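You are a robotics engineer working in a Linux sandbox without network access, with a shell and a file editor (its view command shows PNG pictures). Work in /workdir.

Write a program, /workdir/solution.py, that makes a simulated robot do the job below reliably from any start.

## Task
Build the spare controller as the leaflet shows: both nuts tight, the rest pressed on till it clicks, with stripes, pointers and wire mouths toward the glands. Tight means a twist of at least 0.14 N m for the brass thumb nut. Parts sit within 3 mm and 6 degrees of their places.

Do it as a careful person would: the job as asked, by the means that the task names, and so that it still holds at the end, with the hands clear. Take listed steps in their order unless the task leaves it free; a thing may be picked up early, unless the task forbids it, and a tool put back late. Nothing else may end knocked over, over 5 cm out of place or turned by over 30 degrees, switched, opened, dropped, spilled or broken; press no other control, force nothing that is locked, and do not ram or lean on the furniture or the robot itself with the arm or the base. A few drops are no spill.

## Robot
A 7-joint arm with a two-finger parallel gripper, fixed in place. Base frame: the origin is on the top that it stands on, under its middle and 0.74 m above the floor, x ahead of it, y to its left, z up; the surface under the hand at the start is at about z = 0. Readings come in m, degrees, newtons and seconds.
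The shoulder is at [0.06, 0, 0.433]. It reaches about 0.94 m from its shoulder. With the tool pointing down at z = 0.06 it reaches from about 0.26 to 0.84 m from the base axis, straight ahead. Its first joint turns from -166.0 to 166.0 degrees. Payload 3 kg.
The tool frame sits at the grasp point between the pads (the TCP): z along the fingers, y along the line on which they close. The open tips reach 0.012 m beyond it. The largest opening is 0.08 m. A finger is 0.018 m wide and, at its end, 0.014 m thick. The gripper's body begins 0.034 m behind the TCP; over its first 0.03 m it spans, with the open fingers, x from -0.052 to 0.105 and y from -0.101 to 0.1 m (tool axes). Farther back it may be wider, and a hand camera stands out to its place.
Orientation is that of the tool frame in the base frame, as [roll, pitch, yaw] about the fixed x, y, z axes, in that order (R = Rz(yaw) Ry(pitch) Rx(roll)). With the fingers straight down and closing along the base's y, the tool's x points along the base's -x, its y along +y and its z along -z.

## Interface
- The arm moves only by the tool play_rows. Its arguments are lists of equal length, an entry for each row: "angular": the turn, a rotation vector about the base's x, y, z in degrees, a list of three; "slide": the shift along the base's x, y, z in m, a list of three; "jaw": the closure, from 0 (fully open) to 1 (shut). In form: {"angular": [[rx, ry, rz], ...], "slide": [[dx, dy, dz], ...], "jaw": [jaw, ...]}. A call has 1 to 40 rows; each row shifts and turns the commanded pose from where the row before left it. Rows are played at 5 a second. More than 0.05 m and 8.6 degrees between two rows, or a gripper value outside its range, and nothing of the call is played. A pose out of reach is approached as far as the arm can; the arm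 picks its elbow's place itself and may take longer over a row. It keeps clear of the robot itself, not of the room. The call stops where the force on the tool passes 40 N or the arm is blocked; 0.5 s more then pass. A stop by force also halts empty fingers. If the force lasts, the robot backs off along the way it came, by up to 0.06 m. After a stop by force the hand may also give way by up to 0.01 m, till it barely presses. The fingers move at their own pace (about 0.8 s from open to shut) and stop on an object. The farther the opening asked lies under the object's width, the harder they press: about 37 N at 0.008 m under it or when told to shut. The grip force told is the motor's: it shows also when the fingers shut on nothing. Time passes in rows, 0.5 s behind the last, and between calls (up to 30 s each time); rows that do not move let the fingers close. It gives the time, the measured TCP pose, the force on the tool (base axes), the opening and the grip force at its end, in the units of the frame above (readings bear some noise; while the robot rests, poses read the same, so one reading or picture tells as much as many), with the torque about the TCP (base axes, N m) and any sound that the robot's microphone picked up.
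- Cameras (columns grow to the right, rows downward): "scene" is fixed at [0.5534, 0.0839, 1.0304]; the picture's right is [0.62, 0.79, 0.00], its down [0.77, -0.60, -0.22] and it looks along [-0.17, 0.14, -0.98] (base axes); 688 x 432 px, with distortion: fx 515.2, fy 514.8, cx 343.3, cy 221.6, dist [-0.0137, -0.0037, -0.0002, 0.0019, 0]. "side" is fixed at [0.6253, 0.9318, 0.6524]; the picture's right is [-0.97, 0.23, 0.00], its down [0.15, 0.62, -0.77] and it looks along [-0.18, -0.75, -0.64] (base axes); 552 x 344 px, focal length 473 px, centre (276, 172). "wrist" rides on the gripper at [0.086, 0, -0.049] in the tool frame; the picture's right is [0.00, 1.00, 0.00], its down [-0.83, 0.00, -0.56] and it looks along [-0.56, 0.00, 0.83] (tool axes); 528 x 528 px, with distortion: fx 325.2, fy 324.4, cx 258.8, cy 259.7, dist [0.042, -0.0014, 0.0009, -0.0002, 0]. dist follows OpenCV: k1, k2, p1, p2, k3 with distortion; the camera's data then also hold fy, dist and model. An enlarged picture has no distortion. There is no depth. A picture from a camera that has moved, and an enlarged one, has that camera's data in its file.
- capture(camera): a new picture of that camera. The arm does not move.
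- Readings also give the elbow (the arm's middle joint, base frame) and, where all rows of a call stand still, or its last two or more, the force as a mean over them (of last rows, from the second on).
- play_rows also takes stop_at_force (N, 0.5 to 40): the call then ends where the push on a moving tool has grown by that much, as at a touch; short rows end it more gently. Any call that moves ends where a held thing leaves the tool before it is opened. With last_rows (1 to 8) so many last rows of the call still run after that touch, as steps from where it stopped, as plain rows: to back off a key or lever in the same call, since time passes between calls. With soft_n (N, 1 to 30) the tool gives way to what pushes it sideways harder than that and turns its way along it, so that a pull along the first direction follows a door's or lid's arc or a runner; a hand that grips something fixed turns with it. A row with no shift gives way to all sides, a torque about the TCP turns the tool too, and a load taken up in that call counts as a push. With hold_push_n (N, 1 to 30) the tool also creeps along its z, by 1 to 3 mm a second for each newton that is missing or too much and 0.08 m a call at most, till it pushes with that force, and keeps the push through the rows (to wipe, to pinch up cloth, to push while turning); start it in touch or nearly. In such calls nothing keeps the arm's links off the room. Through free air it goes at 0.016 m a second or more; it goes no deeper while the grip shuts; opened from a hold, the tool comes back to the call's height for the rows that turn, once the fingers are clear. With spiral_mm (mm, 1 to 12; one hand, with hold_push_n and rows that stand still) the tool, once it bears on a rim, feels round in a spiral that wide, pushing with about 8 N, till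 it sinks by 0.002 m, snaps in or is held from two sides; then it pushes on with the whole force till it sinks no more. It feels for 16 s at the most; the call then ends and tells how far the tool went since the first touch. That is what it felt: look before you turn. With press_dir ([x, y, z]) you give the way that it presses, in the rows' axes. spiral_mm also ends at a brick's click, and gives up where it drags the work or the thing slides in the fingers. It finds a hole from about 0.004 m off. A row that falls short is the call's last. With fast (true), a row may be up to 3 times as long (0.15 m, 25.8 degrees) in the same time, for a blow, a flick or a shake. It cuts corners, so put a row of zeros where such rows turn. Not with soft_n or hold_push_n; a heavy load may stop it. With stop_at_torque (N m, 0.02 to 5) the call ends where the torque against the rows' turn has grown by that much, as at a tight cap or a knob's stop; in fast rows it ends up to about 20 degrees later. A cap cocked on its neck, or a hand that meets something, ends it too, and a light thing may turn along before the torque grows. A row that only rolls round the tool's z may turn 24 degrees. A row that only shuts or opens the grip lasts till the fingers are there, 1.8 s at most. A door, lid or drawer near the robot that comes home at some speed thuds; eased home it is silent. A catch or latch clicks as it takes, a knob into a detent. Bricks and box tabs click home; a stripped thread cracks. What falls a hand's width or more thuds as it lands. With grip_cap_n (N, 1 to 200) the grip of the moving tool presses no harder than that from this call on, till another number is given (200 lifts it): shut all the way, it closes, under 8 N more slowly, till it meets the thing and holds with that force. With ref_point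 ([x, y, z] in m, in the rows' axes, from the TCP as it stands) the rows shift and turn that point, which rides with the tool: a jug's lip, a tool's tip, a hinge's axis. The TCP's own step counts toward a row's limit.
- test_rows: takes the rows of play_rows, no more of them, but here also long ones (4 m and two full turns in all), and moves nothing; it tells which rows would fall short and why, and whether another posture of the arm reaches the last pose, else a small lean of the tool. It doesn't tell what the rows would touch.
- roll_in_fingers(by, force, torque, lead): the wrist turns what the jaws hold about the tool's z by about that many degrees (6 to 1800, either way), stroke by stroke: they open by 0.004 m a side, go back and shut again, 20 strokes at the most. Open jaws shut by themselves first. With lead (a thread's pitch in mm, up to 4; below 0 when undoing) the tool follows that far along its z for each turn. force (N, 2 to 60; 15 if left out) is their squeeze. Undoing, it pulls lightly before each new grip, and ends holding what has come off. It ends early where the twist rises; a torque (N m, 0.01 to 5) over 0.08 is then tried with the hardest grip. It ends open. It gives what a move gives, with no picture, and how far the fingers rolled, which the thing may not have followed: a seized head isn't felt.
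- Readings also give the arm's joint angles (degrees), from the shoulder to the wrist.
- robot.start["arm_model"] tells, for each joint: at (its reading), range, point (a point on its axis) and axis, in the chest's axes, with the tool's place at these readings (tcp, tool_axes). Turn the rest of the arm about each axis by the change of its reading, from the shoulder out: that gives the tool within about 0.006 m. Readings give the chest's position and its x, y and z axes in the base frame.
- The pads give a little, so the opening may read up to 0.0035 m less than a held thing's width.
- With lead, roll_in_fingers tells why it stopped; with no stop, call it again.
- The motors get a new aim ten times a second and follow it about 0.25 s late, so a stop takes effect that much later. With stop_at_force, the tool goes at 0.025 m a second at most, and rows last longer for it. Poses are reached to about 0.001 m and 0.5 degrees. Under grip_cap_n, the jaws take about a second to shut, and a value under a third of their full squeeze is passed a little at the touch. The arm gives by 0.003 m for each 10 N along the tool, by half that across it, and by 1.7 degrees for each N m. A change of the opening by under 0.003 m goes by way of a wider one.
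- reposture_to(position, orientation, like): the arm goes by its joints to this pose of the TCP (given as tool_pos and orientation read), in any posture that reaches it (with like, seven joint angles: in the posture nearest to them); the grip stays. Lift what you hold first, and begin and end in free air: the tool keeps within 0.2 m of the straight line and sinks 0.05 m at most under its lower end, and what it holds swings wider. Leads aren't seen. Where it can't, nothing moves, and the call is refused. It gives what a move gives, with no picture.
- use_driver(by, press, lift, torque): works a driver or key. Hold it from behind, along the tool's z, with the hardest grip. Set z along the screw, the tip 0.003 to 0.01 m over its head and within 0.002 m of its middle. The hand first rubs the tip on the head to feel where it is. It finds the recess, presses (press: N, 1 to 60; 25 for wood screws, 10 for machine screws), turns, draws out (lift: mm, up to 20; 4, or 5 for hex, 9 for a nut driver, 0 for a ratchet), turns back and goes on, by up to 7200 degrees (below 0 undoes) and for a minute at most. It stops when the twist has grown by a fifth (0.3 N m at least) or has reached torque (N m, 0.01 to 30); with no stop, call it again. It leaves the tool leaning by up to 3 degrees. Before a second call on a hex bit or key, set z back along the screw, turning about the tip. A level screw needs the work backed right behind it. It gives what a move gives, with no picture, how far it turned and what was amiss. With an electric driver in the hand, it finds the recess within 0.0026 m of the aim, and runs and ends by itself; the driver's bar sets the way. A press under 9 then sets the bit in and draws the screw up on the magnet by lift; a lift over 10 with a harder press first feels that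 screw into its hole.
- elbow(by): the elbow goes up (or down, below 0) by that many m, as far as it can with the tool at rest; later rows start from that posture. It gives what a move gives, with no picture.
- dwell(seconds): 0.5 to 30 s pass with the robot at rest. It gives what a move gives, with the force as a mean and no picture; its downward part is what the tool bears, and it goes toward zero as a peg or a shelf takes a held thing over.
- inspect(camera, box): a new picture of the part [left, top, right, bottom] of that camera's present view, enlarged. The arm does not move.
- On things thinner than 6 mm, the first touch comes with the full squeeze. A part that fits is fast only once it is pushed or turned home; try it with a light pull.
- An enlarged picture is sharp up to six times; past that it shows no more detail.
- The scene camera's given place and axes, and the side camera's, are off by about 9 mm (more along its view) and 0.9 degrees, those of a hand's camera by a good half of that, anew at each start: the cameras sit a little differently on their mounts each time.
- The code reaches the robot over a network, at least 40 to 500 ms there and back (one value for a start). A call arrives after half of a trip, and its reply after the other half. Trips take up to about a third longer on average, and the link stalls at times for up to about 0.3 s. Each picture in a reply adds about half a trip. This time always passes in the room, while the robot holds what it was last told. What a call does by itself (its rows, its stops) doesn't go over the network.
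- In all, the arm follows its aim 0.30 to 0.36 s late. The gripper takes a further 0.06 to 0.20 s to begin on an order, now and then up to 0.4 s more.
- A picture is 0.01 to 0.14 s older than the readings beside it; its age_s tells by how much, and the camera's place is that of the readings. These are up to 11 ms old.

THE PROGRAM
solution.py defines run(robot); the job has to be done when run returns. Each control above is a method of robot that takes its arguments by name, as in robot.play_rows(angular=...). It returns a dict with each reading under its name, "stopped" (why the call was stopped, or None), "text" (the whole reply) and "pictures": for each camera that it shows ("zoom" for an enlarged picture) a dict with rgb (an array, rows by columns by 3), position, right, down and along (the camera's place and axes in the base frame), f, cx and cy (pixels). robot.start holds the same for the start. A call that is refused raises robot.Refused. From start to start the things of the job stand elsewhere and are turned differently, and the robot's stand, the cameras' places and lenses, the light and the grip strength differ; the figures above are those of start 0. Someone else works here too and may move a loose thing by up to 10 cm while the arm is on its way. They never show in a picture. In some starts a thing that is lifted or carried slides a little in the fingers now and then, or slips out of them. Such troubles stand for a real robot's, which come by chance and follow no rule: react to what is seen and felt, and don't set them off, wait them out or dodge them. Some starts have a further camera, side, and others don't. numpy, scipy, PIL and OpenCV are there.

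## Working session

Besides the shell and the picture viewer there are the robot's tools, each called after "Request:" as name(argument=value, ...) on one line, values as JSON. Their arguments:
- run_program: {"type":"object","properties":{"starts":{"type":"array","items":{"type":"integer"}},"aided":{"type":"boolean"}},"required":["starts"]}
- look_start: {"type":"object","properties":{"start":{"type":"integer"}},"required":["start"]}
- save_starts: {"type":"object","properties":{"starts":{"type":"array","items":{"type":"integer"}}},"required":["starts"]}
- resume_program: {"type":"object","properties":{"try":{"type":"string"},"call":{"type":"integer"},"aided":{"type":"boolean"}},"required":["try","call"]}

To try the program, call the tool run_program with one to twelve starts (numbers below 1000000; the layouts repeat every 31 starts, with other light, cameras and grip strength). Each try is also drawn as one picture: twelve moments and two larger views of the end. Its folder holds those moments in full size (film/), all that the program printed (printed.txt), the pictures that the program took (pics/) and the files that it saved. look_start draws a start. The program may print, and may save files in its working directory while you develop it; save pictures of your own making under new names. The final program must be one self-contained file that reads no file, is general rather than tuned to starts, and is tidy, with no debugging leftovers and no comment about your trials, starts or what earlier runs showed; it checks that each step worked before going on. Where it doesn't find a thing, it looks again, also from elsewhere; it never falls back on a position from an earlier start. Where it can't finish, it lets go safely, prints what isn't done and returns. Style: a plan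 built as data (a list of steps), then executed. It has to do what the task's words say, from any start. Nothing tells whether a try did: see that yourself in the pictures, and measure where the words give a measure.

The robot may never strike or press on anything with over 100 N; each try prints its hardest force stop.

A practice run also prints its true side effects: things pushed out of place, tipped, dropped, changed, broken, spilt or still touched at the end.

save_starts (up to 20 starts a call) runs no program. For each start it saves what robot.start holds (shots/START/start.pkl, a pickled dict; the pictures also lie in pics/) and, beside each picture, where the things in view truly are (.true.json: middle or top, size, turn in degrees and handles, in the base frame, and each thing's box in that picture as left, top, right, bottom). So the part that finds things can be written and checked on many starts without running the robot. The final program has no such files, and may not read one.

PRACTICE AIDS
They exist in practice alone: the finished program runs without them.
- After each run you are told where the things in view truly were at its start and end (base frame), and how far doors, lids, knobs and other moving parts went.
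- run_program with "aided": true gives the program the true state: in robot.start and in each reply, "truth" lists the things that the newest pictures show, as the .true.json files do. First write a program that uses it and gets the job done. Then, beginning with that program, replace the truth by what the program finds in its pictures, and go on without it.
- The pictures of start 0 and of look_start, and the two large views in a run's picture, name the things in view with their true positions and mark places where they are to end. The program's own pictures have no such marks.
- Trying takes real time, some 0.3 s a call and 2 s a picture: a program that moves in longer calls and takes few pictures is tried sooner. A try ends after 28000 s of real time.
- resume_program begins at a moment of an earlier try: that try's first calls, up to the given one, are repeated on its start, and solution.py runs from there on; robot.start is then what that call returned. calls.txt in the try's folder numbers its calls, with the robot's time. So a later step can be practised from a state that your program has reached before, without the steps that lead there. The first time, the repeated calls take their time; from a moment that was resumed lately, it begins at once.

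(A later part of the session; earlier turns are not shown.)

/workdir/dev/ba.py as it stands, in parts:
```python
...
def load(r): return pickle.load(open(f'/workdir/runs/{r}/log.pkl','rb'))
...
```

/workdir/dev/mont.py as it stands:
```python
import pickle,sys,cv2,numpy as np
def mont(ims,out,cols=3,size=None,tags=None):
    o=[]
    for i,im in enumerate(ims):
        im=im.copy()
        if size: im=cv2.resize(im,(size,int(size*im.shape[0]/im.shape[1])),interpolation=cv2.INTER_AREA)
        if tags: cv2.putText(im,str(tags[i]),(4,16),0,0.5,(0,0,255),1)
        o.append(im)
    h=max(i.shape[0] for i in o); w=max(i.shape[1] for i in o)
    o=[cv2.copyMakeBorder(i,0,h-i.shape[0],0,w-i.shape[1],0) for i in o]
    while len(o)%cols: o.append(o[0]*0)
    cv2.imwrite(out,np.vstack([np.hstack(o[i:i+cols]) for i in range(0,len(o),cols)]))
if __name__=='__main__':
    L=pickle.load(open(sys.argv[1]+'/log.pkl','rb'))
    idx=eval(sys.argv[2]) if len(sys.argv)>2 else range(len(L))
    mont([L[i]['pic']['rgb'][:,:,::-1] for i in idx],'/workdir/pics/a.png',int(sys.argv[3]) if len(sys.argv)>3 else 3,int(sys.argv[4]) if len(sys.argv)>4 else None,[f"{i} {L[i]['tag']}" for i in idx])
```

```bash
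cd /workdir; cp solution.py keep/solution_037.py; sed -n 340,372p runs/037_start138/calls.txt; grep -n reposture runs/037_start138/calls.txt; ls runs/037_start138/pics | tail -5; cat src/08_scene.py
```

```text
340 731.0 s play_rows
341 732.3 s play_rows
342 733.5 s play_rows
343 735.2 s play_rows
344 735.2 s inspect
345 739.2 s play_rows
346 739.3 s inspect
347 745.1 s play_rows
348 750.4 s play_rows
349 752.1 s reposture_to
350 753.2 s play_rows
351 753.3 s inspect
352 755.9 s play_rows
353 759.8 s play_rows
354 761.1 s play_rows
355 762.4 s play_rows
356 763.9 s play_rows
357 771.0 s play_rows
358 771.0 s inspect
359 775.2 s play_rows
360 776.3 s play_rows
361 777.8 s play_rows
362 783.9 s play_rows
363 785.5 s play_rows
364 787.3 s play_rows
365 787.4 s inspect
366 790.4 s play_rows
367 791.3 s reposture_to
368 794.4 s play_rows
369 795.3 s play_rows
370 796.4 s play_rows
371 797.4 s play_rows
372 798.3 s play_rows
2:2 6.3 s reposture_to
9:9 15.4 s reposture_to
18:18 30.4 s reposture_to
25:25 41.3 s reposture_to
40:40 66.7 s reposture_to
45:45 80.0 s reposture_to
56:56 104.2 s reposture_to
59:59 115.4 s reposture_to
78:78 151.2 s reposture_to
95:95 182.6 s reposture_to
108:108 208.5 s reposture_to
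115:115 220.8 s reposture_to
128:128 248.4 s reposture_to
142:142 279.8 s reposture_to
147:147 289.6 s reposture_to
183:183 354.6 s reposture_to
210:210 409.2 s reposture_to
227:227 444.4 s reposture_to
256:256 526.2 s reposture_to
265:265 542.5 s reposture_to
273:273 559.7 s reposture_to
298:298 636.1 s reposture_to
311:311 666.1 s reposture_to
349:349 752.1 s reposture_to
367:367 791.3 s reposture_to
398_zoom.png
406_zoom.json
406_zoom.png
413_zoom.json
413_zoom.png


# ---------------------------------------------------------------- what is where

class Thing:
    def __init__(self, kind, pose):
        self.kind, self.pose, self.seat = kind, pose, None

    @property
    def loose(self):
        return self.seat is None and (self.kind in PARTS or self.kind in FLAT_THINGS)

    @property
    def centre(self):
        return apply(self.pose, self.kind.centre)

    @property
    def placed(self):
        return self.kind.shape, self.pose

    def distance(self, points, most=1e3):
        return self.kind.shape.distance(apply(inverse(self.pose), points), most)


class Bench:
    """What wide views tell of the table: where it is, where it is bare, and how high unknown things may be."""

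    STEP = 5

    def __init__(self, views, things):
        rows, columns = np.indices(np.array(Terrain.CELLS) // self.STEP)
        self.places = np.dstack([columns + 0.5, rows + 0.5, 0 * rows]) * self.STEP + np.r_[Terrain.CORNER, 0]
        verdicts = [self.verdict(view, things) for view in views]
        wooden, unknown = self.votes(views, verdicts, self.places)
        self.bare = (wooden >= 2) & (wooden > 2 * unknown)
        standing = self.opened(unknown > wooden, 3)
        self.top = cv2.blur(np.float32(wooden > unknown) - 1.5 * np.float32(standing), (51, 51)) > 0.02
        heights = 140 * np.float32(self.opened(standing, 6))  # shiny things mirror the wood and seem too low
        for level in range(10, 281, 10):
            heights[standing] = np.maximum(heights[standing], level)
            wooden, unknown = self.votes(views, verdicts, self.places[standing] + Z * level)
            standing[standing] = unknown > wooden
        self.heights = np.zeros(Terrain.CELLS, np.int16)
        self.raise_to(heights)

    @staticmethod
    def opened(mask, size):
        return cv2.morphologyEx(np.uint8(mask), cv2.MORPH_OPEN, np.ones((size, size), np.uint8)) > 0

    @staticmethod
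    def verdict(view, things):
        """For each pixel: 1 where it shows wood, -1 where it shows something unknown, else 0."""
        wooden = cv2.medianBlur(np.uint8(view.paint_odds[..., CHANNEL["wood"]] > -0.7 * ODDS), 5) > 0
        known = np.any([view.covered(thing.kind.shape.solids, thing.pose, 3) for thing in things], 0)
        return np.where(known, 0, np.where(wooden, 1, -1)) * view.usable

    @staticmethod
    def votes(views, verdicts, points):
        said = np.array([view.read(verdict, points) for view, verdict in zip(views, verdicts)])
        return (said > 0).sum(0), (said < 0).sum(0)

    def holds(self, points):
        columns, rows = np.moveaxis((points[..., :2] - Terrain.CORNER) // self.STEP, -1, 0).astype(int)
        return self.top[np.clip(rows, 0, len(self.top) - 1), np.clip(columns, 0, self.top.shape[1] - 1)]

    def raise_to(self, heights):
        fine = cv2.resize(np.int16(heights), Terrain.CELLS[::-1], interpolation=cv2.INTER_NEAREST)
        np.maximum(self.heights, fine, out=self.heights)

    def add_tops(self, views, things, place):
        """Add what seems to float over the table round a place: of a shiny thing only the top may show."""
        verdicts = [self.verdict(view, things) * self.holds(view.on_level(np.indices(view.size).T, 0)) for view in views]
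        near = np.linalg.norm(self.places - place, axis=2) < 220
        for level in range(40, 161, 10):
            wooden, unknown = self.votes(views, verdicts, self.places[near] + Z * level)
            floating = near.copy()
            floating[near] = (unknown >= 2) & (unknown > 2 * wooden)
            self.raise_to(level * self.opened(floating, 4))

    def forget(self, point, radius):
        """What stands at that point has become known."""
        cv2.circle(self.heights, (point[:2] - Terrain.CORNER).astype(int).tolist(), int(radius), 0, -1)


class Scene:
    """The things on the table, as the hand's camera finds them."""

    LOOKS = np.array([pointing_down(side, tilt) for side in range(0, 360, 30) for tilt in (-20, 0, 20)]).repeat(4, 0)
    SIGHTS = np.tile([(0, -0.45), (0, 0.05), (0.45, -0.3), (-0.45, -0.3)], (36, 1))  # past the fingers
    LEVELS = np.arange(4, 50, 3)

    def __init__(self, arm):
        self.arm, self.mount, self.chance = arm, arm.mount, np.random.default_rng(0)
        self.things, self.futile = [Thing(PLATE, np.eye(4))], []
        self.wood = self.bench = self.case = None

    def of(self, *kinds):
        return [thing for thing in self.things if thing.kind in kinds]

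    def loose(self, *kinds):
        return [thing for thing in self.of(*kinds) if thing.loose]

    def add(self, kind, pose):
        thing = Thing(kind, pose)
        self.things.append(thing)
        return thing

    def lose(self, thing, why="isn't where it was expected"):
        """Give up what is known of a thing, so that it is sought anew."""
        self.things.remove(thing)
        raise Trouble(f"the {thing.kind.name} {why}", thing.centre)

    def around(self, point, reach=70, but=None):
        """The placed shapes that may hide something near a point."""
        return [thing.placed for thing in self.things if thing is not but and thing.distance([point], reach)[0] < reach]

    def terrain(self, *without, ground=0):
        return Terrain([(thing.kind.bulk, thing.pose) for thing in self.things if thing not in without], ground)

    def airspace(self, floor):
        """The terrain with the unknown things in it, and nowhere lower than the floor."""
        return self.terrain(ground=np.maximum(self.bench.heights, floor) if self.bench else 275)

    def go(self, goal, floor=45, slack=6):
        """Lift the hand clear of what is under it and take it to the goal."""
        arm = self.arm
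        buried = self.terrain(ground=floor).depth(apply(arm.pose, arm.points()), 10)
        if buried > 2:
            arm.rise(min(buried + 3, 140), step=20)
        arm.travel(goal, self.airspace(floor), slack)

    def picture(self, target=None, field=None, past_hand=True):
        """A view from where the hand is: all that it shows, or that many mm around the target."""
        arm, lens = self.arm, self.arm.lens
        if field is None:
            reply = arm.robot.capture(camera="wrist")
        else:
            seen, size = apply(inverse(arm.pose @ self.mount), target), np.array(lens["rgb"].shape[1::-1])
            half = min(lens["f"] * field / 2 / seen[2], size.min() / 2 - 1)
            middle = np.clip((lens["cx"], lens["cy"]) + lens["f"] * seen[:2] / seen[2], half, size - 1 - half)
            reply = arm.robot.inspect(camera="wrist", box=np.r_[middle - half, middle + half].astype(int).tolist())
        picture = next(iter(reply["pictures"].values()))
        view = View(picture, camera_pose(picture) @ inverse(arm.mount), self.mount)
        for shape, pose in arm.in_view() if past_hand else ():
            view.usable[view.covered(shape.solids, view.tool @ pose, view.focus / 25)] = 0
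        if target is not None:
            judge_paints(view, self.wood, view.scale(target))
        return view

    def looks(self, target, distance, field=None, slant=35, spin=0):
        """Views of a place from one side after another; with spin, the hand is also turned between them."""
        arm, tools = self.arm, self.LOOKS.copy()
        room = max(0.78 - field / 2 / distance, 0) if field else 0.2
        sights = unit(np.c_[np.clip(self.SIGHTS, -room, room), np.ones(len(tools))])
        rays = np.einsum("nij,nj->ni", (tools @ self.mount)[:, :3, :3], sights)
        tools[:, :3, 3] = target - rays * distance - tools[:, :3, :3] @ self.mount[:3, 3]
        joints, costs = arm.kinematics.solve(tools)
        costs += self.airspace(130).sunk(tools, arm.points(), 10)
        near = [part for part in self.of(*PARTS) if np.linalg.norm(part.centre - target) < 12]
        line = target - rays[:, None] * np.arange(8, distance, 3)[:, None]
        costs += np.minimum(self.terrain(*near).depth(line, 0), 15) / 3
        costs += np.abs(np.degrees(np.arccos(-rays[:, 2])) - slant) / 10 + 0.5 * self.chance.random(len(tools))
        while costs.min() < 40:
            best = (costs + np.minimum(np.abs(joints - arm.joints).max(1) / 30, 6)).argmin()
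            apart = np.degrees(np.arccos(np.clip(rays @ rays[best], -1, 1)))
            costs += np.maximum(0, 1.65 * slant - apart) / 6 + spin * np.maximum(0, tools[:, :3, 0] @ tools[best, :3, 0])
            costs[best] = np.inf
            with contextlib.suppress(Unreachable):
                self.go(tools[best], 130, 25)
                yield self.picture(target, field)

    def look(self, count, *arguments, **options):
        return list(itertools.islice(self.looks(*arguments, **options), count))

    def survey(self):
        """Wide views from high up, all round the arm's reach."""
        views, along = [], unit(np.array([110 + 60 * self.chance.random(), 0, -480]))
        bearings = np.linspace(-87.5, 87.5, 8) + self.chance.uniform(-6, 6)
        for bearing in bearings[::1 if heading(self.arm.pose[:3, 3]) < 0 else -1]:
            right, camera = unit(np.cross(-Y * np.sign(bearing), along)), shift(400, 0, 480)
            camera[:3, :3] = np.c_[right, np.cross(along, right), along]
            with contextlib.suppress(Unreachable):
                self.go(turn(Z * bearing) @ camera @ inverse(self.mount), slack=25)
                views.append(self.picture())
        self.wood = wood_hue(views) if self.wood is None else self.wood
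        for view in views:
            judge_paints(view, self.wood, view.focus / 480)
        return views

    def survey_site(self):
        """Wide views of the table around the case."""
        targets = apply(self.case.pose, [(x, -60, 0) for x in (-300, -60, 180, 420)])
        targets = sorted(targets, key=lambda target: np.linalg.norm(target - self.arm.pose[:3, 3]))
        return [view for target in targets for view in self.look(2, target, 450, slant=20)]

    def scout(self, place):
        """Look at what stands round a place that the surveys may have shown poorly."""
        self.bench.add_tops(self.look(4, place + 50 * Z, 380, slant=17, spin=2), self.things, place)

    @staticmethod
    def claim(views, things):
        """Keep what known things cover from being taken for something new."""
        for view, thing in itertools.product(views, things):
            solids, grown = thing.kind.shape.solids, view.focus / view.range
            if thing.kind in (LEAFLET, PLATE):
                view.paint_odds[view.covered(solids, thing.pose, 3 * grown)] = 0
            for paint in ("black", "green", "yellow", "brass", "orange", "grey"):
                own = [solid for solid in solids if solid.paint == paint or (solid.paint, paint) == ("any", "black")]
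                if own:
                    odds = view.paint_odds[..., CHANNEL[paint]]
                    np.minimum(odds, -ODDS // 5, out=odds, where=view.covered(own, thing.pose, grown))

    def find_case(self):
        """Find the case and the leaflet, learn from the case how the camera sits on the hand, and return the views."""
        self.things, self.bench, self.case = self.of(PLATE), None, None
        wide = self.survey()
        places = [place for _, place in peaks(wide, "pale", (300, 0), 700, [10], 80, 0.5)]
        pose, support = find_flat(CASE, wide, places[:12])
        if support > 0.05:
            self.case, leaflet = self.add(CASE, pose), self.add(LEAFLET, find_leaflet(wide, pose))
            wide += self.survey_site()
            self.bench = Bench(wide, self.things)
            close = self.look(4, self.case.centre, 300, 300, spin=3)
            showing = [view for view in wide if view.shows(pose[:3, 3])]
            pose, mount, support = calibrate(pose, close + showing[:4], self.arm.mount)
            if support > 0.12 and likeness(CASE.shape, pose, close)["black"] > 0:
                self.case.pose, self.mount = pose, mount
                for view in wide + close:
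                    view.pose = view.tool @ mount
                leaflet.pose = find_leaflet(wide + close, pose)
                return wide + close
        self.case = None
        raise Trouble("the case wasn't found")

    def find_lying(self, kind, views, middle, reach):
        """Add a flat thing that these views show on the table, if they do."""
        found = peaks(views, kind.paint, middle, reach, [4], FLAT_THINGS[kind], -0.3)
        pose, support = find_loose(kind, views, [place for _, place in found if self.bench.holds(place)][:8])
        if support > 0.16 and all(gap(pose, thing.pose)[0] > 40 for thing in self.of(*FLAT_THINGS)):
            self.claim(views, [self.add(kind, pose)])

    def study(self, place, paint):
        """Look closely at a place and add the loose part of that paint that lies there, if there is one."""
        views, found = [], []
        for view, least in zip(itertools.islice(self.looks(place, 250, 130), 3), (-0.05, 0.15, 0.3)):
            views.append(view)
            self.claim([view], self.things)
            found = peaks(views, paint, place, 36, self.LEVELS, 12, least)
            if not found:
                break
        if len(views) < 2 or not found:
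            return None
        place = max(found, key=lambda peak: peak[0] - np.linalg.norm(peak[1][:2] - place[:2]) / 30)[1]
        ground = self.terrain(*self.of(PLATE)).under(ring(place, 18), 0).min()
        others = self.around(place)
        fits = find_part([kind for kind in PARTS if kind.paint == paint], views, place, others, ground * (ground > 1))
        if not fits or fits[0].support < 0.2 or likeness(fits[0].kind.shape, fits[0].pose, views, others)[paint] < 0.5:
            return None
        part = Thing(fits[0].kind, fits[0].pose)
        fixtures = [thing for thing in self.things if thing not in self.loose(*PARTS)]
        if any(np.median(thing.distance(ring(part.centre, 11))) < 2 for thing in fixtures):
            return None
        twins = [thing for thing in self.loose(*PARTS) if np.linalg.norm(thing.centre - part.centre) < 8]
        self.things = [thing for thing in self.things if thing not in twins] + [part]
        self.bench.forget(part.centre, part.kind.shape.radius + 12)
        return part

    def restudy(self, thing):
        """Look closely at a loose thing and correct its pose."""
        if thing.kind in PARTS:
            self.things.remove(thing)
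            if not self.study(thing.centre, thing.kind.paint):
                raise Trouble(f"the {thing.kind.name} isn't where it was put", thing.centre)
        else:
            pose, support = find_loose(thing.kind, self.look(3, thing.centre, 270, 250), [thing.centre])
            if support < 0.16:
                self.lose(thing)
            thing.pose = pose

    def lacking(self):
        """The kinds of which fewer are known than there are."""
        known = [thing.kind for thing in self.things] + [self.arm.load and self.arm.load.kind]
        return [kind for kind in (*FLAT_THINGS, *PARTS) if known.count(kind) < PARTS.get(kind, 1)]

    def pursue(self, kind, views, middle, reach):
        """Study the likeliest places in these views until all parts of a kind are known."""
        def visits(place, earlier):
            return sum(paint == kind.paint and np.linalg.norm(place[:2] - other[:2]) < 20 for paint, other in earlier)

        def doubt(strength, place):
            return max(0, np.linalg.norm(place - self.case.centre) - 350) / 200 + 0.5 * visits(place, self.futile) - strength

        misses = []
        while kind in self.lacking() and len(misses) < 4:
            found = sorted(peaks(views, kind.paint, middle, reach, self.LEVELS[::3], 12, 0.1), key=lambda peak: doubt(*peak))
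            places = [place for _, place in found
                      if self.bench.holds(place) and 150 < np.hypot(*place[:2]) < 960 and not visits(place, misses)]
            if not places:
                break
            known, part = len(self.things), self.study(places[0], kind.paint)
            self.claim(views, [part] if part else [])
            if len(self.things) == known:
                misses.append((kind.paint, places[0]))
        self.futile += misses

    def renew(self, views, middle, reach):
        """Forget the loose things that these wide views show to be gone, and seek what is lacking round the middle."""
        for thing in self.loose(*PARTS, *FLAT_THINGS):
            showing = [view for view in views if view.shows(thing.centre) and np.linalg.norm(view.eye - thing.centre) < 600]
            others = self.around(thing.centre, 300, thing)
            if len(showing) > 1 and likeness(thing.kind.shape, thing.pose, showing, others)[thing.kind.paint] < -0.1:
                self.things.remove(thing)
        self.claim(views, self.things)
        for kind in self.lacking():
            if kind in FLAT_THINGS:
                self.find_lying(kind, views, middle, reach)
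        for kind in self.lacking():
            if kind in PARTS:
                self.pursue(kind, views, middle, reach)

    def search_round(self, place):
        """Seek a single lacking part right at a place; unless that is all, look at everything round it."""
        lacking, place = self.lacking(), place * (1, 1, 0) + 15 * Z
        if not (len(lacking) == 1 and lacking[0] in PARTS and self.study(place, lacking[0].paint)) or self.lacking():
            self.renew(self.look(3, place, 380, slant=25), place, 260)

    def search_table(self):
        self.renew(self.survey() + self.survey_site(), self.case.centre, 750)

    def take_stock(self):
        """Find the case, the board, the holders and the parts."""
        views = self.find_case()
        self.renew(views, self.case.centre, 750)
        if self.lacking():
            self.search_table()
        self.bench = Bench(views, self.things)

    def confirm(self, thing):
        """Check a thing's pose on a view from where the hand is, unless it is hidden there, and follow it a little."""
        shape, others = thing.kind.shape, self.around(thing.centre, but=thing)
        view = self.picture(thing.centre, 2 * shape.radius + 25)
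        pose, support = fit_edges(shape, thing.pose, [view], (2.5, 1.5, 1), (1, 1, 1e-3, 1e-3, 1e-3, 2), others=others)
        if len(support) * shape.spacing > 50:
            coloured = likeness(shape, pose, [view], others)[thing.kind.paint] > 0.2  # a gleam may hide its colour
            if support.mean() < (0.15 if coloured else 0.28):
                self.lose(thing)
            thing.pose = pose

    def measure_hold(self):
        """The load's pose in the fingers, as a view of it shows, and its edges' support."""
        hold = self.arm.load
        kind, shape, fingers = hold.kind, hold.kind.shape, self.arm.in_view()[:2]
        view = self.picture(apply(self.arm.pose @ hold.pose, shape.middle), 2 * shape.radius + 20, past_hand=False)
        view.pose = self.mount
        fits = [fit_hold(kind, hold.pose[None], view, fingers)]
        if fits[0][1] < 0.3 and kind in PARTS:
            turned = hold.swivelled(hold.lean - np.arange(-15, 106, 15)).pose
            guesses = np.concatenate([shift(x, 0, z) @ turned for x, z in ((0, 0), (3, 2), (-2, -3))])
            fits.append(fit_hold(kind, guesses, view, fingers))
        pose, support = max(fits, key=lambda fit: fit[1])
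        lean = Hold(kind, pose).lean
        if kind in (CAPACITOR, KNOB) and abs(lean) < 40:
            pose = find_spin(kind, pose, view, fingers)
        elif kind is CAPACITOR and lean > 0:
            pose = find_stripe(pose, view)
        return pose, support
```

```bash
cd /workdir; ls runs | grep -E "start(13|44|75|106|137|14|45|76|107|138)$"; python3 - <<'E'
import json,pickle,numpy as np
for s in (13,137,14,138):
    T=json.load(open(f'shots/{s}/pics/000_scene.true.json'))
    T=T if isinstance(T,list) else T.get('things',T)
    print(s,[(t['name'][:12],np.round(t['centre'],3).tolist()) for t in T if 'centre' in t and ('knob' in t['name'] or 'leaf' in t['name'])])
    st=pickle.load(open(f'shots/{s}/start.pkl','rb')); print(st['chest position'],st['arm_model']['range'],st['arm_model']['point'][:2])
E
cat dev/fake.py; ls dev; sed -n 60,126p src/02_models.py
```

```text
020_start75
021_start75
021_start76
030_start106
031_start107
037_start137
037_start138
13 [('control knob', [0.428, 0.32, 0.009]), ('control knob', [0.861, 0.177, 0.009])]
[0.0002, 0.0001, 0.433] [[-164.0, 164.0], [-99.0, 99.0], [-164.0, 164.0], [6.0, 174.0], [-164.0, 164.0], [-33.0, 179.0], [-209.0, 119.0]] [[0.06, 0.0, 0.0], [0.06, 0.0, 0.0]]
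137 [('control knob', [0.428, 0.32, 0.009]), ('control knob', [0.861, 0.177, 0.009]), ('leaflet', [0.727, -0.034, 0.133])]
[-0.0, 0.0002, 0.433] [[-164.0, 164.0], [-99.0, 99.0], [-164.0, 164.0], [6.0, 174.0], [-164.0, 164.0], [-33.0, 179.0], [-209.0, 119.0]] [[0.06, 0.0, 0.0], [0.06, 0.0, 0.0]]
14 [('control knob', [0.453, -0.11, 0.009]), ('control knob', [0.373, -0.072, 0.009])]
[-0.0001, 0.0001, 0.4329] [[-164.0, 164.0], [-99.0, 99.0], [-164.0, 164.0], [6.0, 174.0], [-164.0, 164.0], [-33.0, 179.0], [-209.0, 119.0]] [[0.06, 0.0, 0.0], [0.06, 0.0, 0.0]]
138 [('control knob', [0.453, -0.11, 0.009]), ('control knob', [0.373, -0.072, 0.009])]
[0.0001, -0.0001, 0.433] [[-164.0, 164.0], [-99.0, 99.0], [-164.0, 164.0], [6.0, 174.0], [-164.0, 164.0], [-33.0, 179.0], [-209.0, 119.0]] [[0.06, 0.0, 0.0], [0.06, 0.0, 0.0]]
# flow test without physics: fake.py LAYOUT...
from e import *
import e as E
import json,resource,traceback
D0=load('024_start0'); V=int(os.environ.get('V',0))
def layout(n,rng):
    T={}
    for f in sorted(glob.glob(f'/workdir/shots/{n}/pics/*.true.json')):
        J=json.load(open(f))
        for t in J if isinstance(J,list) else J['things']:
            if 'centre' in t: T[t['name'],tuple(t['centre'])]=t
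    T=list(T.values()); things=[Thing(PLATE,np.eye(4))]; others=[]
    for t in T:
        k=[KINDS[a] for a,b in NAMES.items() if b in t['name']]; c=np.array(t['centre'])*1000
        if t['name']=='leaflet':
            L=flat(*c[:2],t['yaw'])@shift(0,-95,0); things+=[Thing(LEAFLET,L),Thing(CASE,L@shift(-30,-160,0))]
        elif k:
            k=k[0]; R=turn(Z*t['yaw'])@turn(X*t['tilt']*rng.choice([-1,1]))
            if k is CAPACITOR: R=R@turn(Z*rng.uniform(0,360)) if t['tilt']>45 else R
            things.append(Thing(k,shift(c)@R@shift(-k.shape.middle)))
        else: others.append(t)
    return things,others
class Fake:
    class Refused(Exception): pass
    def __init__(s):
        s.start=dict(D0['start']); s.start['pictures']={'wrist':pickle.load(open('/workdir/shots/0/start.pkl','rb'))['pictures']['wrist']}
        s.K=Kinematics(s.start); s.pose=pose_of(s.start); s.j=np.array(s.start['joint angles']); s.w=80; s.t=0; s.target=None; s.rolls=0; s.hits=set(); s.n=0
    def reply(s,stop=None,text=''):
        s.n+=1; return {'tool_pos':s.pose[:3,3]/1000,'orientation':Rotation.from_matrix(s.pose[:3,:3]).as_euler('xyz',degrees=True),'joint angles':s.j,'gripper_width':s.w/1000,'contact_force':[0,0,0],'ft_torque':[0,0,0],'stopped':stop,'text':text}
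    def play_rows(s,angular,slide,jaw,stop_at_force=0,**k):
        assert len(jaw)<=40; s.t+=.7; P=[]; A=JOB.arm
        s.w=80*(1-jaw[0]) if jaw[0]<1 else (A.load.width-1 if A.load else s.target-1 if s.target else 0)
        if k.get('stop_at_torque'):
            s.rolls+=1; s.w=18; s.t+=1
            if s.rolls%10 in (9,0): return s.reply('torque')
        if stop_at_force>=24:
            for d in slide: s.t+=.2
            s.pose=shift(0,0,np.sum(slide,0)[2]*1000+11)@s.pose; return s.reply('force','heard: snap')
        if stop_at_force==2.5: s.pose=shift(0,0,np.sum(slide,0)[2]*1000+6)@s.pose; return s.reply('force')
        for a,d in zip(angular,slide):
            assert np.linalg.norm(d)<=.05 and np.linalg.norm(a)<=(25.8 if k.get('fast') else 8.6),(a,d)
            s.pose=nudged(s.pose,np.r_[np.array(d)*1000,a]); s.t+=.2; P.append(s.pose)
        stop=None
        for i,p in enumerate(P):
            if i and np.allclose(p,P[i-1]): continue
            j,ok=s.K.follow([p],[s.j],6)
            if not ok[0]: j,ok=s.K.follow([p],j,25)
            s.j=j[0]
            if not ok[0]:
                q=s.K.forward(j)[0][0]
                if gap(p,q)[0]>5 or gap(p,q)[1]>3: s.pose=q; stop='out of reach'; P=P[:i+1]; print('   short',gap(p,q),s.j.round()); break
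        pts=carried(np.array(P),hand_points(s.w)).reshape(-1,3); lp=carried(np.array(P)@A.load.pose,A.load.kind.shape.corners).reshape(-1,3) if A.load else pts[:0]
        fn=[f.name for f in traceback.extract_stack()]
        for t in JOB.scene.things:
            for what,q in (('hand',pts),('load',lp)):
                if what=='load' and set(fn)&{'enter','press_in','swivel','bring'} and 'go' not in fn: continue
                d=t.distance(q,1).min(initial=1)
                if d<-.8 and 'screw' not in fn and (what,t.kind.name,fn[-4]) not in s.hits and not(s.target and what=='hand' and d>-1.2): s.hits.add((what,t.kind.name,fn[-4])); print('   HIT',what,t.kind.name,round(d,1),'/'.join(fn[-6:-1]))
        if pts[:,2].min()<-.3: print('   HIT table',pts[:,2].min(),fn[-5:-1])
        return s.reply(stop)
    def reposture_to(s,position,orientation,like): s.j=np.array(like); s.t+=3; return s.reply()
    def roll_in_fingers(s,**k): s.rolls+=1; s.t+=52; return s.reply('torque asked for' if s.rolls%3==0 else None)
def main(n):
    global JOB
    rng=np.random.default_rng(n); things,others=layout(n,rng); R=Fake(); JOB=J=Job(R); S=J.scene; t0=time.time()
    def stock():
        S.things=things; S.case=S.of(CASE)[0]; B=S.bench=Bench.__new__(Bench); rows,columns=np.indices(np.array(Terrain.CELLS)//5); B.places=np.dstack([columns+.5,rows+.5,0*rows])*5+np.r_[Terrain.CORNER,0]
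        B.heights=Terrain([([block(0,0,*np.array(o['size'][:2])*1000+10,0,o['foot_top_z'][1]*1000+10,'any')],flat(*np.array(o['centre'][:2])*1000,o['yaw'])) for o in others]).heights//10
        B.top=(B.places[...,0]>100)&(B.places[...,0]<900)&(abs(B.places[...,1])<700); B.bare=B.top&(B.heights[::5,::5]==0)
        for t in S.of(*PARTS):
            c=apply(inverse(S.case.pose),t.centre); low=apply(t.pose,t.kind.shape.corners)[:,2].min()
            if low>4 or (abs(c[:2])<(125,95)).all(): t.pose=S.case.pose@shift(np.r_[np.clip(c[:2],-30,30)*(1,.3)+(0,0),0]-c*(1,1,0)+Z*(8-low))@inverse(S.case.pose)@t.pose
        for k in S.lacking(): print('   lacking',k.name); S.add(k,S.case.pose@flat(rng.uniform(-150,150),-170,0,-k.shape.low[2]))
    S.scout=lambda p: S.look(4,p+50*Z,380,slant=17,spin=2); S.take_stock=stock; S.picture=lambda *a,**k: None; S.confirm=lambda t: None
    S.measure_hold=lambda: (J.arm.load.pose,.5); S.search_round=lambda p: None; S.search_table=lambda: None
    def restudy(t):
        S.look(3,t.centre,250,130)
        if t.kind in PARTS:
            up=t.pose[2,:3]; rests=[Z,-Z,unit(up*(1,1,0))] if t.kind.is_round else [*np.eye(3),*-np.eye(3)]; rest=max(rests,key=lambda r:r@up)
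            t.pose=jiggled(t.pose[None],t.kind.centre,np.r_[0,0,0,unit(np.cross(t.pose[:3,:3]@rest,Z))*angle(rest,up)][None])[0]
            low=apply(t.pose,t.kind.shape.corners)[:,2].min()
            if low<5: t.pose=shift(0,0,-low)@t.pose
    S.restudy=restudy
    def lose(t,why=''): raise Trouble(t.kind.name+why,t.centre)
    S.lose=lose
    E.fit_seated=lambda k,seat,v,o:(seat,True)
    f=J.close_on
    def close_on(t,h,sp):
        R.target=h.width
        try: return f(t,h,sp)
        finally: R.target=None
    J.close_on=close_on; p=J.pick; nm=J.planner.next_move; line=[]
    def pick(g):
        T=g.thing.pose@inverse(g.hold.pose); line.append(f"| {g.thing.kind.name[:5]} r{np.hypot(*g.thing.centre[:2]):.0f} c{g.cost:.0f} t{angle(-T[:3,2],Z):.0f} l{g.hold.lean:.0f}"+(' ROUGH' if g.hold.rough else '')); p(g)
    def move(*a):
        r=nm(*a); w={'seat':'','swivel':'sw','holder':'HOLDER','table':'TABLE'}[r[0]]
        if w and w!=line[-1]: line.append(w)
        return r
    J.pick=pick; J.planner.next_move=move; Job.ATTEMPTS=2
    print('== layout',n)
    if os.environ.get('TIP'):
        s0=S.take_stock
        def stock2():
            s0()
            for t in S.of(*PARTS):
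                t.pose=shift(t.centre)@turn(Z*rng.uniform(0,360))@CUBE_TURNS[rng.integers(24)]@shift(-t.kind.centre) if t.centre[2]<20 and np.linalg.norm(t.centre-S.case.centre)>130 else t.pose
                if t.kind in HOLDERS and t.pose[2,2]>.9: t.pose=t.pose@turn(X*90)
                if np.linalg.norm(t.centre-S.case.centre)>130: t.pose=shift(0,0,-apply(t.pose,t.kind.shape.corners)[:,2].min())@t.pose
        S.take_stock=stock2
    left=list(itertools.dropwhile(J.perform,PLAN)); J.withdraw()
    print('  ',' '.join(line)); print('  ','LEFT '+left[0].title if left else 'done',f'sim {R.t:.0f} calls {R.n} cpu {time.time()-t0:.0f}',resource.getrusage(0).ru_maxrss//1000,'MB',flush=True)
for n in sys.argv[1:]:
    try: main(int(n))
    except Exception: print(traceback.format_exc()[-700:])
M0.npy
M0t.npy
a1.py
a2.py
a3.py
aud.py
b1.py
b2.py
b3.py
b4.py
b5.py
ba.py
c1.py
c2.py
c3.py
d.py
e.py
ed.py
f1.py
fake.py
fin.py
g1.py
g2.py
h1.py
h2.py
h3.py
hook.py
k1.py
m1.py
m2.py
m3.py
m4.py
mont.py
mount0.npy
o1.py
p1.py
pic.py
pl.py
pl2.py
q1.py
q2.py
r1.py
r2.py
r3.py
r4.py
r5.py
r6.py
s1.py
s2.py
show
sq
st
st.py
t.py
t1.py
t2.py
tools.py
v1.py
v10.py
v11.py
v12.py
v2.py
v3.py
v4.py
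v5.py
v6.py
v7.py
v8.py
v9.py
w1.py
w2.py
w3.py
w4.py
w5.py
w6.py
x0.py
x1.py
z.py
def long_holder_solids():
    solids = [block(0, 0, 204, 48, 0, 5, "grey", bevel=1), block(-78, 0, 35, 16, 5, 14, "grey")]
    for x, ways in ((-25.75, 2), (22.5, 3), (78.5, 4)):
        solids += [block(x, 0, ways * WAY + 7.1, 17, 5, 14, "grey"), mark(oblong(x, 0, ways * WAY + 0.9, 10), 14, "any")]
    return solids + pair(-78, 0, 8, 10, 3.4, 14, "any")


def capacitor_solids():
    around = np.radians(np.linspace(-116, -64, 4))
    arc = np.c_[np.cos(around), np.sin(around)]
    stripe = Solid(np.r_[11.2 * arc, 9.2 * arc[[-1, 0]]], 0.9, 34.1, "white", bevel=0.3)
    body = post(0, 0, 21.8, 0, 34, "black", bevel=1, place=turn(Z * 7.5))
    return [body, stripe, mark(circle(0, 0, 17.2), 34, "steel")] + pins(5, 2, 2, "steel")


def plug_solids(ways):
    solids = [block(0, 0, ways * WAY + 0.7, 14, 0, 17, "green", bevel=0.6),
              block(0, 0, ways * WAY - 1.2, 8, -PIN, 0, "green")]
    for x in (np.arange(ways) - (ways - 1) / 2) * WAY:
        solids += [mark(circle(x, 0.7, 5.4, 16), 17, "steel"), mark(oblong(x, 7.3, 5.1, 5.1), 7, "black", FRONT)]
    return solids


class Kind:
    """A sort of thing: its shape and chief paint, and for a part the size of its body.

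    alike is the least turn about z after which it looks the same, bulk what the hand keeps clear of,
    handle the middle and size of what the pads bear on, and entry how far it goes into or onto its seat."""

    def __init__(self, name, solids, paint, size=None, alike=360, is_round=False, spacing=0.8, bulk=None,
                 handle=None, entry=PIN):
        self.name, self.paint, self.size, self.alike, self.is_round = name, paint, size, alike, is_round
        self.shape, self.bulk, self.entry = Shape(solids, spacing), bulk or solids, entry
        self.centre = Z * size[2] / 2 if size else self.shape.middle
        self.handle = np.array(handle or (self.centre, size or 3 * [0]), float)
        self.pins = self.shape.corners[self.shape.corners[:, 2] < -1]


CASE = Kind("case", case_solids(), "pale", spacing=2.0, bulk=case_solids()  # its corners are given a wide berth
            + [block(0, 63.3 * side, 191.7, 3.2, 3, RIM, "any") for side in (-1, 1)]
            + [block(94.2 * side, 0, 3.2, 129.8, 3, RIM, "any") for side in (-1, 1)])
CASE_BLOCK = Shape([Solid(oblong(0, 0, 191.7, 129.8, 9.2), 3, RIM, "not wood"), block(0, 0, 232, 43.4, 0, 4.3, "not wood")]
                   + [post(x, 13.7, 19, WALL - 1, WALL + 17, "not wood", 8, place=FRONT) for x in (-50, -12, 32)])
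BOARD = Kind("circuit board", board_solids(), "blue", spacing=1.5, handle=((0, 1, 14), (32, 18, 24)), entry=14.5)
SHORT_HOLDER = Kind("short holder", short_holder_solids(), "grey", spacing=1.5)
LONG_HOLDER = Kind("long holder", long_holder_solids(), "grey", spacing=1.5)
LEAFLET = Kind("leaflet", [block(0, 151, 422, 302, -1, 0, "not wood", place=turn(X * 61))], "not wood", spacing=5.0,
               bulk=[block(0, 100 + 0.277 * z, 426, 200 - 0.554 * z, 0, z + 7, "any") for z in range(0, 264, 7)]
               + [block(0, 684, 3000, 1000, 0, 1000, "any")])  # with the wall behind it
PLATE = Kind("robot's plate", [block(-26, 42.5, 346, 345, 68, 102, "not wood"), post(0, 0, 270, 0, 68, "not wood", 16)],
             "not wood")

CAPACITOR = Kind("capacitor", capacitor_solids(), "black", (22, 22, 34), is_round=True)
RELAY = Kind("relay", [block(0, 0, 24, 18, 0, 25, "orange", bevel=0.7)] + pins(6, 6, 1.4, "brass"),
             "orange", (24, 18, 25), alike=180)
FUSE = Kind("fuse", [block(0, 0, 28, 8.2, 0, 18, "yellow", bevel=0.6), block(0, 0, 29.2, 9.2, 18, 21, "yellow", bevel=0.5)]
            + pins(8, 8, 1.4, "steel"), "yellow", (29.2, 9.2, 21), alike=180, handle=((0, 0, 19.5), (29.2, 9.2, 3)))
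PLUGS = {ways: Kind(f"{ways}-way plug", plug_solids(ways), "green", (ways * WAY + 0.7, 14, 17)) for ways in (2, 3, 4)}
KNOB = Kind("knob", [post(0, 0, 16.2, 0, 15.3, "black"), post(0, 0, 14.4, 14, 16.8, "black"),
                     mark(oblong(0, -3.6, 1.5, 7.3), 16.8, "white"), mark(oblong(0, 8.5, 1.5, 15), 8.2, "white", FRONT)],
            "black", (15.6, 15.6, 16.8), is_round=True, spacing=0.6, handle=((0, 0, 7.7), (16.2, 16.2, 15.3)), entry=9.5)
NUT = Kind("thumb nut", [post(0, 0, 11.7, 0, 9, "brass"), post(0, 0, 18.8, 9, 19, "brass", bevel=0.7),
                         mark(circle(0, 0, 5.9), 19, "black")],
           "brass", (19, 19, 19), alike=0, is_round=True, handle=((0, 0, 14), (18.8, 18.8, 10)), entry=12.5)
PARTS = {CAPACITOR: 2, RELAY: 1, FUSE: 1, PLUGS[2]: 1, PLUGS[3]: 1, PLUGS[4]: 1, KNOB: 2, NUT: 2}
FLAT_THINGS = {BOARD: 70, LONG_HOLDER: 40, SHORT_HOLDER: 40}  # with the width of a patch of their paint
HOLDERS = {CAPACITOR: (SHORT_HOLDER, (-55, 0)), RELAY: (SHORT_HOLDER, (55,)), FUSE: (LONG_HOLDER, (-78,))}
```

```bash
cd /workdir; for r in 020_start75 021_start75 030_start106; do ls runs/$r; grep -n -E "grasp knob|drag|study black \[ *8[56]" runs/$r/full.txt 2>/dev/null| cut -c1-200 | head; done; ls runs | tail -40 | tr '\n' ' '; cat dev/e.py dev/pl2.py | head -80; for r in runs/*; do [ -f $r/states.pkl ] && echo -n "$r "; done
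```

```text
calls.txt
film.png
log.pkl
printed.txt
solution.py
calls.txt
film.png
log.pkl
printed.txt
solution.py
calls.txt
film.png
full.txt
log.pkl
printed.txt
solution.py
states.pkl
67:>> study black [859. 175.  13.] knob [861. 177.   9.] t0 err [-0.1 -0.  -0.4] yaw 1 tilt 0/0 like 1.84 sup 0.41
030_start105 030_start106 031_start107 031_start108 031_start109 031_start110 031_start111 031_start112 031_start113 032_start109 033_start114 033_start115 033_start116 033_start117 033_start118 033_start119 033_start120 034_start121 034_start122 034_start123 034_start124 034_start125 034_start126 034_start145 035_start127 035_start128 035_start129 035_start130 035_start131 035_start132 035_start153 036_start128 037_start133 037_start134 037_start135 037_start136 037_start137 037_start138 037_start139 zz import sys; sys.path.insert(0,'/workdir/dev')
from tools import *
use(globals())
import time
KINDS={k.name:k for k in (CASE,BOARD,SHORT_HOLDER,LONG_HOLDER,LEAFLET,PLATE,*PARTS)}
NAMES={'capacitor':'capac','relay':'relay','fuse':'blade fuse','2-way plug':'two-way','3-way plug':'three-way','4-way plug':'four-way','knob':'control knob','thumb nut':'thumb nut','circuit board':'circuit b','short holder':'short parts','long holder':'long parts'}
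def grid(ims,n,s):
    ims=[cv2.resize(i,(s,s),interpolation=cv2.INTER_AREA) for i in ims]; ims+=[ims[0]*0]*(-len(ims)%n)
    return np.vstack([np.hstack(ims[i:i+n]) for i in range(0,len(ims),n)])
def view_of(D,i,fringe=4.):
    l=D['log'][i]; p=pic_of(l); v=View(p,camera_pose(p)@inverse(D['nominal']),D['mount'])
    for s in (0,180): v.usable[v.covered(FINGER.solids,v.tool@turn(Z*s)@shift(0,(l['w'] if l['w'] is not None else .08)*500,0),fringe*v.focus/100)]=0
    return v
class FakeArm:
    def __init__(s,D): s.kinematics=Kinematics(D['start']); s.mount=D['nominal']; s.load=None; s.joints=np.array(D['start']['joint angles']); s.pose=pose_of(D['start'])
def scene_of(D,wide=True):
    S=Scene(FakeArm(D)); S.mount=D['mount']; S.wood=D['wood']; S.things=[Thing(KINDS[t[0]],t[1]) for t in D['things']]; S.case=S.of(CASE)[0]
    if wide:
        S.wide=[view_of(D,i) for i in range(20)]
        for i,v in enumerate(S.wide): judge_paints(v,S.wood,v.focus/(480 if i<8 else 400 if i<16 else 280))
        fixed=[t for t in S.things if t.kind not in PARTS]; S.claim(S.wide,fixed); S.bench=Bench(S.wide,fixed)
    return S
def truths(D,kind): return [np.array(t['centre'])*1000 for t in D['truth'] if NAMES[kind.name] in t['name']]
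from e import *
ims=[]
for r in ('024_start0','024_start32','024_start33','024_start34'):
    D=load(r); c=[]
    for i,l in enumerate(D['log']):
        p=l['pic']; P=camera_pose(p); q=apply(inverse(P),np.array([[140,200,0],[140,200,100.],[140,120,0]])); u=p['f']*q[:,:2]/q[:,2:]+(p['cx'],p['cy'])
        if (q[:,2]>0).all() and (u>5).all() and (u[:,0]<523).all() and (u[:,1]<400).all(): c.append((np.linalg.norm(u[0]-u[1]),i))
    c.sort(reverse=True); print(r,len(c),c[:3])
    for _,i in c[:1]+c[len(c)//2:len(c)//2+1]:
        v=view_of(D,i); v.rgb=np.uint8(255*(v.rgb/255)**.6); ims.append(draw(v,[(PLATE.shape,np.eye(4))]))
cv2.imwrite('/tmp/p.png',grid(ims,4,450))
runs/022_start0 runs/024_start0 runs/024_start32 runs/024_start33 runs/024_start34 runs/026_start93 runs/026_start94 runs/026_start95 runs/026_start96 runs/026_start97 runs/026_start98 runs/026_start99 runs/030_start100 runs/030_start101 runs/030_start102 runs/030_start103 runs/030_start104 runs/030_start105 runs/030_start106 runs/031_start107 runs/031_start108 runs/031_start109 runs/031_start110 runs/031_start111 runs/031_start112 runs/031_start113 runs/032_start109 runs/033_start114 runs/033_start115 runs/033_start116 runs/033_start117 runs/033_start118 runs/033_start119 runs/033_start120 runs/034_start121 runs/034_start122 runs/034_start123 runs/034_start124 runs/034_start125 runs/034_start126 runs/034_start145 runs/035_start127 runs/035_start128 runs/035_start129 runs/035_start130 runs/035_start131 runs/035_start132 runs/035_start153 runs/036_start128 
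```

```bash
cd /workdir; cat runs/030_start106/printed.txt | cut -c1-200 | tail -8; echo; tail -5 runs/021_start75/printed.txt | cut -c1-200; ./res 030_start106; cat dev/tools.py; for r in runs/03[0-6]*; do echo "$r $(( ${r##*start} % 31 )) $(grep -E 'built|Not done|LIMIT' $r/printed.txt | cut -c1-80)"; done
```

```text
[307 808] enter capacitor False [ 0.3 -0.7  6.1  0.  -0.1 -0.4]
[316 840] enter capacitor False [ 0.9 -0.3  6.1  0.4 -0.1  1.1]
[365 966] enter capacitor False [-0.6 -1.1  6.8  0.4 -0.8  3.3]
[373 985] enter capacitor False [ 3.4  0.4  6.1 -0.5  0.5  1.6]
[523 1348] relay: the relay has slipped out of the fingers
[929 2242] three-way plug: no way was found to get the 3-way plug into its place
[1183 2802] TIME LIMIT
[1183 2802] end 266 pictures 2806 s real 299 s cpu 469 MB

[45 121] calibrate 0.146 [-6.6  2.9  1.  -0.4 -0.4  0.1] -135.0
[71 341] study black [335. -40.  13.] ('knob', 'err [ -98.2 -364.4   -2.2] yaw 27 tilt 87/0') 1.27
[96 482] study yellow [554.  35.  13.] ('fuse', 'err [0.5 0.9 0.3] yaw -0 tilt 90/89') 0.66
[116 607] missing [] 53 elbow 10
{112: 'board onto the studs', 167: 'both nuts tight', 262: 'check of the board', 271: 'both capacitors', 480: 'relay', 576: 'fuse', 636: 'two-way plug', 669: 'three-way plug'}
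import sys,glob,pickle,os
sys.path.insert(0,'/workdir/dev')
from mont import mont
def use(g,*pats):
    for f in sorted(glob.glob('/workdir/src/*.py')):
        if not pats or os.path.basename(f)[:2] in pats: exec(compile(open(f).read(),f,'exec'),g)
use(globals(),'01','02','03')
np.set_printoptions(precision=2,suppress=True,linewidth=200)
def load(r):
    f=sorted(glob.glob(f'/workdir/runs/{r}/log.pkl')+glob.glob(f'/workdir/runs/{r}*/log.pkl'),key=len)[0]; D=pickle.load(open(f,'rb'))
    if D['log'] and 'rgb' not in D['log'][0]['pic']:
        P=sorted((p for p in glob.glob(os.path.dirname(f)+'/pics/*.png') if not os.path.basename(p).startswith('000_')),key=lambda p:int(os.path.basename(p).split('_')[0]))
        for l,p in zip(D['log'],P[-len(D['log']):]): l['file']=p
    return D
def pic_of(l):
    p=dict(l['pic']); p['rgb']=cv2.imdecode(p['rgb'],1) if 'rgb' in p else cv2.imread(l['file'])[:,:,::-1].copy(); return p
def draw(view,items,zoom=1,crop=None):
    im=cv2.resize(view.rgb[:,:,::-1],None,fx=zoom,fy=zoom,interpolation=cv2.INTER_CUBIC).copy()
    for shape,pose in items:
        p,s,a,_=shape.edges_seen(apply(inverse(pose),view.eye))
        for u in (view.project(apply(pose,p))+.5)*zoom-.5:
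            if abs(u).max()<5000: cv2.circle(im,tuple(int(round(x*8)) for x in u),4,(255,0,255),-1,cv2.LINE_AA,3)
    if crop:
        shape,pose=items[0]; c=(view.project(apply(pose,shape.middle))*zoom).astype(int); r=int(shape.radius*crop*view.scale(pose[:3,3])*zoom)
        im=cv2.getRectSubPix(im,(2*r,2*r),(float(c[0]),float(c[1])))
    return im
def measure(make,par,free,groups,reaches=(3,2,1.5,1,.7,.5),spacing=1.0,mount=None):
    """groups: list of [pose, views, spread]; fits the named dims"""
    par=dict(par); free=list(free); p0=np.array([par[k] for k in free],float); n=len(free); guess=[g[0] for g in groups]
    for reach in reaches:
        sh=Shape(make(par),spacing); D=[]; E0=ENDS(sh.solids); P=sh.edges.points; dv=E0[:,1]-E0[:,0]
        t=np.clip(np.einsum('nej,ej->ne',P[:,None]-E0[:,0],dv)/(dv**2).sum(1),0,1); eo=np.linalg.norm(E0[:,0]+t[...,None]*dv-P[:,None],axis=2).argmin(1); pw=t[np.arange(len(P)),eo]
        for k in free:
            d=(ENDS(make({**par,k:par[k]+.01}))-E0)[eo]/.01
            D.append(d[:,0]+(d[:,1]-d[:,0])*pw[:,None])
        D=np.array(D).reshape(n,-1,3); S=[[EdgeSearch(v,sh,g[0],reach) for v in g[1]] for g in groups]; dp=np.zeros(n); cur=np.array([par[k] for k in free],float)
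        from scipy.spatial import cKDTree
        tree=cKDTree(P)
        for ss in S:
            for s in ss: s.seen=tree.query(s.points)[1] if len(s.points) else np.zeros(0,int)
        nv=sum(len(s) for s in S); off=np.zeros((nv,3))
        for width in reach*np.array([.8,.6,.45,.35,.3]):
            m=n+6*len(groups)+3*nv; N=np.zeros((m,m)); b=np.zeros(m); N[:n,:n]=np.eye(n)/4; b[:n]=(p0-cur-dp)/4; W=[]; vi=0
            for gi,g in enumerate(groups):
                sl=slice(n+6*gi,n+6*gi+6); pr=np.diag(np.array(g[2],float)**-2); N[sl,sl]+=pr; b[sl]+=pr@twist_between(g[0],guess[gi])
                for s in S[gi]:
                    w=apply(g[0],s.points+np.einsum('k,knj->nj',dp,D[:,s.seen]))+off[vi]; mi,we=s.match(w,width)
                    J=np.zeros((len(w),m)); J[:,:n]=np.einsum('knj,nj->nk',D[:,s.seen]@g[0][:3,:3].T,s.across); J[:,sl]=s.slopes(w,g[0][:3,3])
                    o=n+6*len(groups)+3*vi; J[:,o:o+3]=s.across; k=len(w)*.02/width**2+1; N[o:o+3,o:o+3]+=np.eye(3)*k; b[o:o+3]-=off[vi]*k; vi+=1
                    N+=J.T*we@J/width**2; b+=J.T@(we*mi)/width**2; W.append(we)
            x=np.linalg.solve(N,b); dp+=x[:n]; off+=x[n+6*len(groups):].reshape(-1,3)
            for gi,g in enumerate(groups): g[0]=nudged(g[0],x[n+6*gi:n+6*gi+6])
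        for k,d in zip(free,dp): par[k]+=d
    sd=np.sqrt(np.diag(np.linalg.inv(N)))[:n]
    print(' '.join(f"{k}={par[k]:.2f}"+('?' if s>.1 else '') for k,s in zip(free,sd)),'support',np.concatenate(W).mean().round(2))
    for g in groups: print('   pose',g[0][:3,3],Rotation.from_matrix(g[0][:3,:3]).as_euler('xyz',degrees=True))
    return par
def calib(shape,pose,views,mount,reaches=(4,3,2,1.5,1,.7,.5),spread=(20,20,1e-3,1e-3,1e-3,10)):
    guess=pose
    for reach in reaches:
        for v in views: v.pose=v.tool@mount
        S=[EdgeSearch(v,shape,pose,reach) for v in views]
        for width in reach*np.array([.8,.6,.45,.35,.3]):
            N=np.diag(np.r_[spread,[10]*3,[2]*3].astype(float)**-2); b=N@np.r_[twist_between(pose,guess),twist_between(mount,NOM)]; W=[]
            for s in S:
                v=s.view; now=v.tool@mount; w=apply(v.pose@inverse(now)@pose,s.points); mi,we=s.match(w,width)
                J=np.c_[s.slopes(w,pose[:3,3]),-s.slopes(w,v.eye)@np.kron(np.eye(2),v.tool[:3,:3])]
                N+=J.T*we@J/width**2; b+=J.T@(we*mi)/width**2; W.append(we)
            x=np.linalg.solve(N,b); pose=nudged(pose,x[:6]); mount=nudged(mount,x[6:])
    for v in views: v.pose=v.tool@mount
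    print('mount',twist_between(NOM,mount),'pose',pose[:3,3],heading(pose[:3,0]),np.array([w.mean() for w in W]))
    return pose,mount

NOM=shift(86,0,-49)@turn(Y*-34.2)@turn(Z*90)
def TP(l):
    T=shift(l['p']*1000); T[:3,:3]=l['R']; return T
def VW(l,M): return View(l['pic'],TP(l),M)
def G(p): return type('g',(),p)
def ENDS(solids): return np.concatenate([s.corners[s.edges[:,:2]] for s in solids])
runs/030_start100 7 [615 1713] The controller is built.
runs/030_start101 8 [672 1615] The controller is built.
runs/030_start102 9 [718 1854] The controller is built.
runs/030_start103 10 [707 1765] The controller is built.
runs/030_start104 11 [1106 2504] The controller is built.
runs/030_start105 12 [780 1850] The controller is built.
runs/030_start106 13 [1183 2802] TIME LIMIT
runs/031_start107 14 [620 1503] The controller is built.
runs/031_start108 15 [670 1718] The controller is built.
runs/031_start109 16 [256 700] Not done: both nuts tight; check of the board; both capacitors; relay;
runs/031_start110 17 [593 1472] The controller is built.
runs/031_start111 18 [739 1770] The controller is built.
runs/031_start112 19 [653 1582] The controller is built.
runs/031_start113 20 [745 1742] The controller is built.
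runs/032_start109 16 [685 2160] The controller is built.
runs/033_start114 21 [508 1234] Not done: two-way plug; three-way plug; four-way plug; both knobs; la
runs/033_start115 22 [735 1986] The controller is built.
runs/033_start116 23 [601 1685] The controller is built.
runs/033_start117 24 [636 1485] The controller is built.
runs/033_start118 25 [743 1804] The controller is built.
runs/033_start119 26 [669 1558] The controller is built.
runs/033_start120 27 [653 1764] The controller is built.
runs/034_start121 28 [645 1544] The controller is built.
runs/034_start122 29 [560 1451] Not done: fuse; two-way plug; three-way plug; four-way plug; both kno
runs/034_start123 30 [599 1588] The controller is built.
runs/034_start124 0 [670 1614] The controller is built.
runs/034_start125 1 [593 1440] The controller is built.
runs/034_start126 2 [774 1969] The controller is built.
runs/034_start145 21 [622 1698] The controller is built.
runs/035_start127 3 [635 1510] The controller is built.
runs/035_start128 4 [312 728] Not done: board onto the studs; both nuts tight; check of the board; b
runs/035_start129 5 [764 1966] The controller is built.
runs/035_start130 6 [812 1959] The controller is built.
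runs/035_start131 7 [691 1776] The controller is built.
runs/035_start132 8 [642 1491] The controller is built.
runs/035_start153 29 [677 1860] The controller is built.
runs/036_start128 4 [174 624] The controller is built.
```

```bash
cd /workdir/dev; export OMP_NUM_THREADS=1; cat st.py | head -30; cat w6.py | head -30
```

```text
import pickle,sys,numpy as np
np.set_printoptions(precision=2,suppress=True,linewidth=200)
S=sum((pickle.load(open(f'/tmp/stats{a}.pkl','rb')) for a in sys.argv[1:]),[])
for k in sorted({s[0] for s in S}):
    A=np.array([s[1:] for s in S if s[0]==k]); print(k[:5],np.median(A[:,:3],0),'yaw',np.abs(A[:,3]).mean().round(1),'sup',np.percentile(A[:,5],[0,50]),'col',np.percentile(A[:,6],[0,50]).round(),'2nd',np.percentile(A[:,7],[50,100]))
from e import *
ims=[]
for spec in sys.argv[1:]:
    r,n=spec.split(':'); D=load(r); I=[i for i,l in enumerate(D['log']) if l['n']<=int(n)][-3:]
    ims+=[draw(view_of(D,i),[(KINDS[k].shape,p) for k,p in D['things'] if KINDS[k] not in (LEAFLET,PLATE)]) for i in I]
cv2.imwrite('/tmp/a.png',grid(ims,6,300))
```

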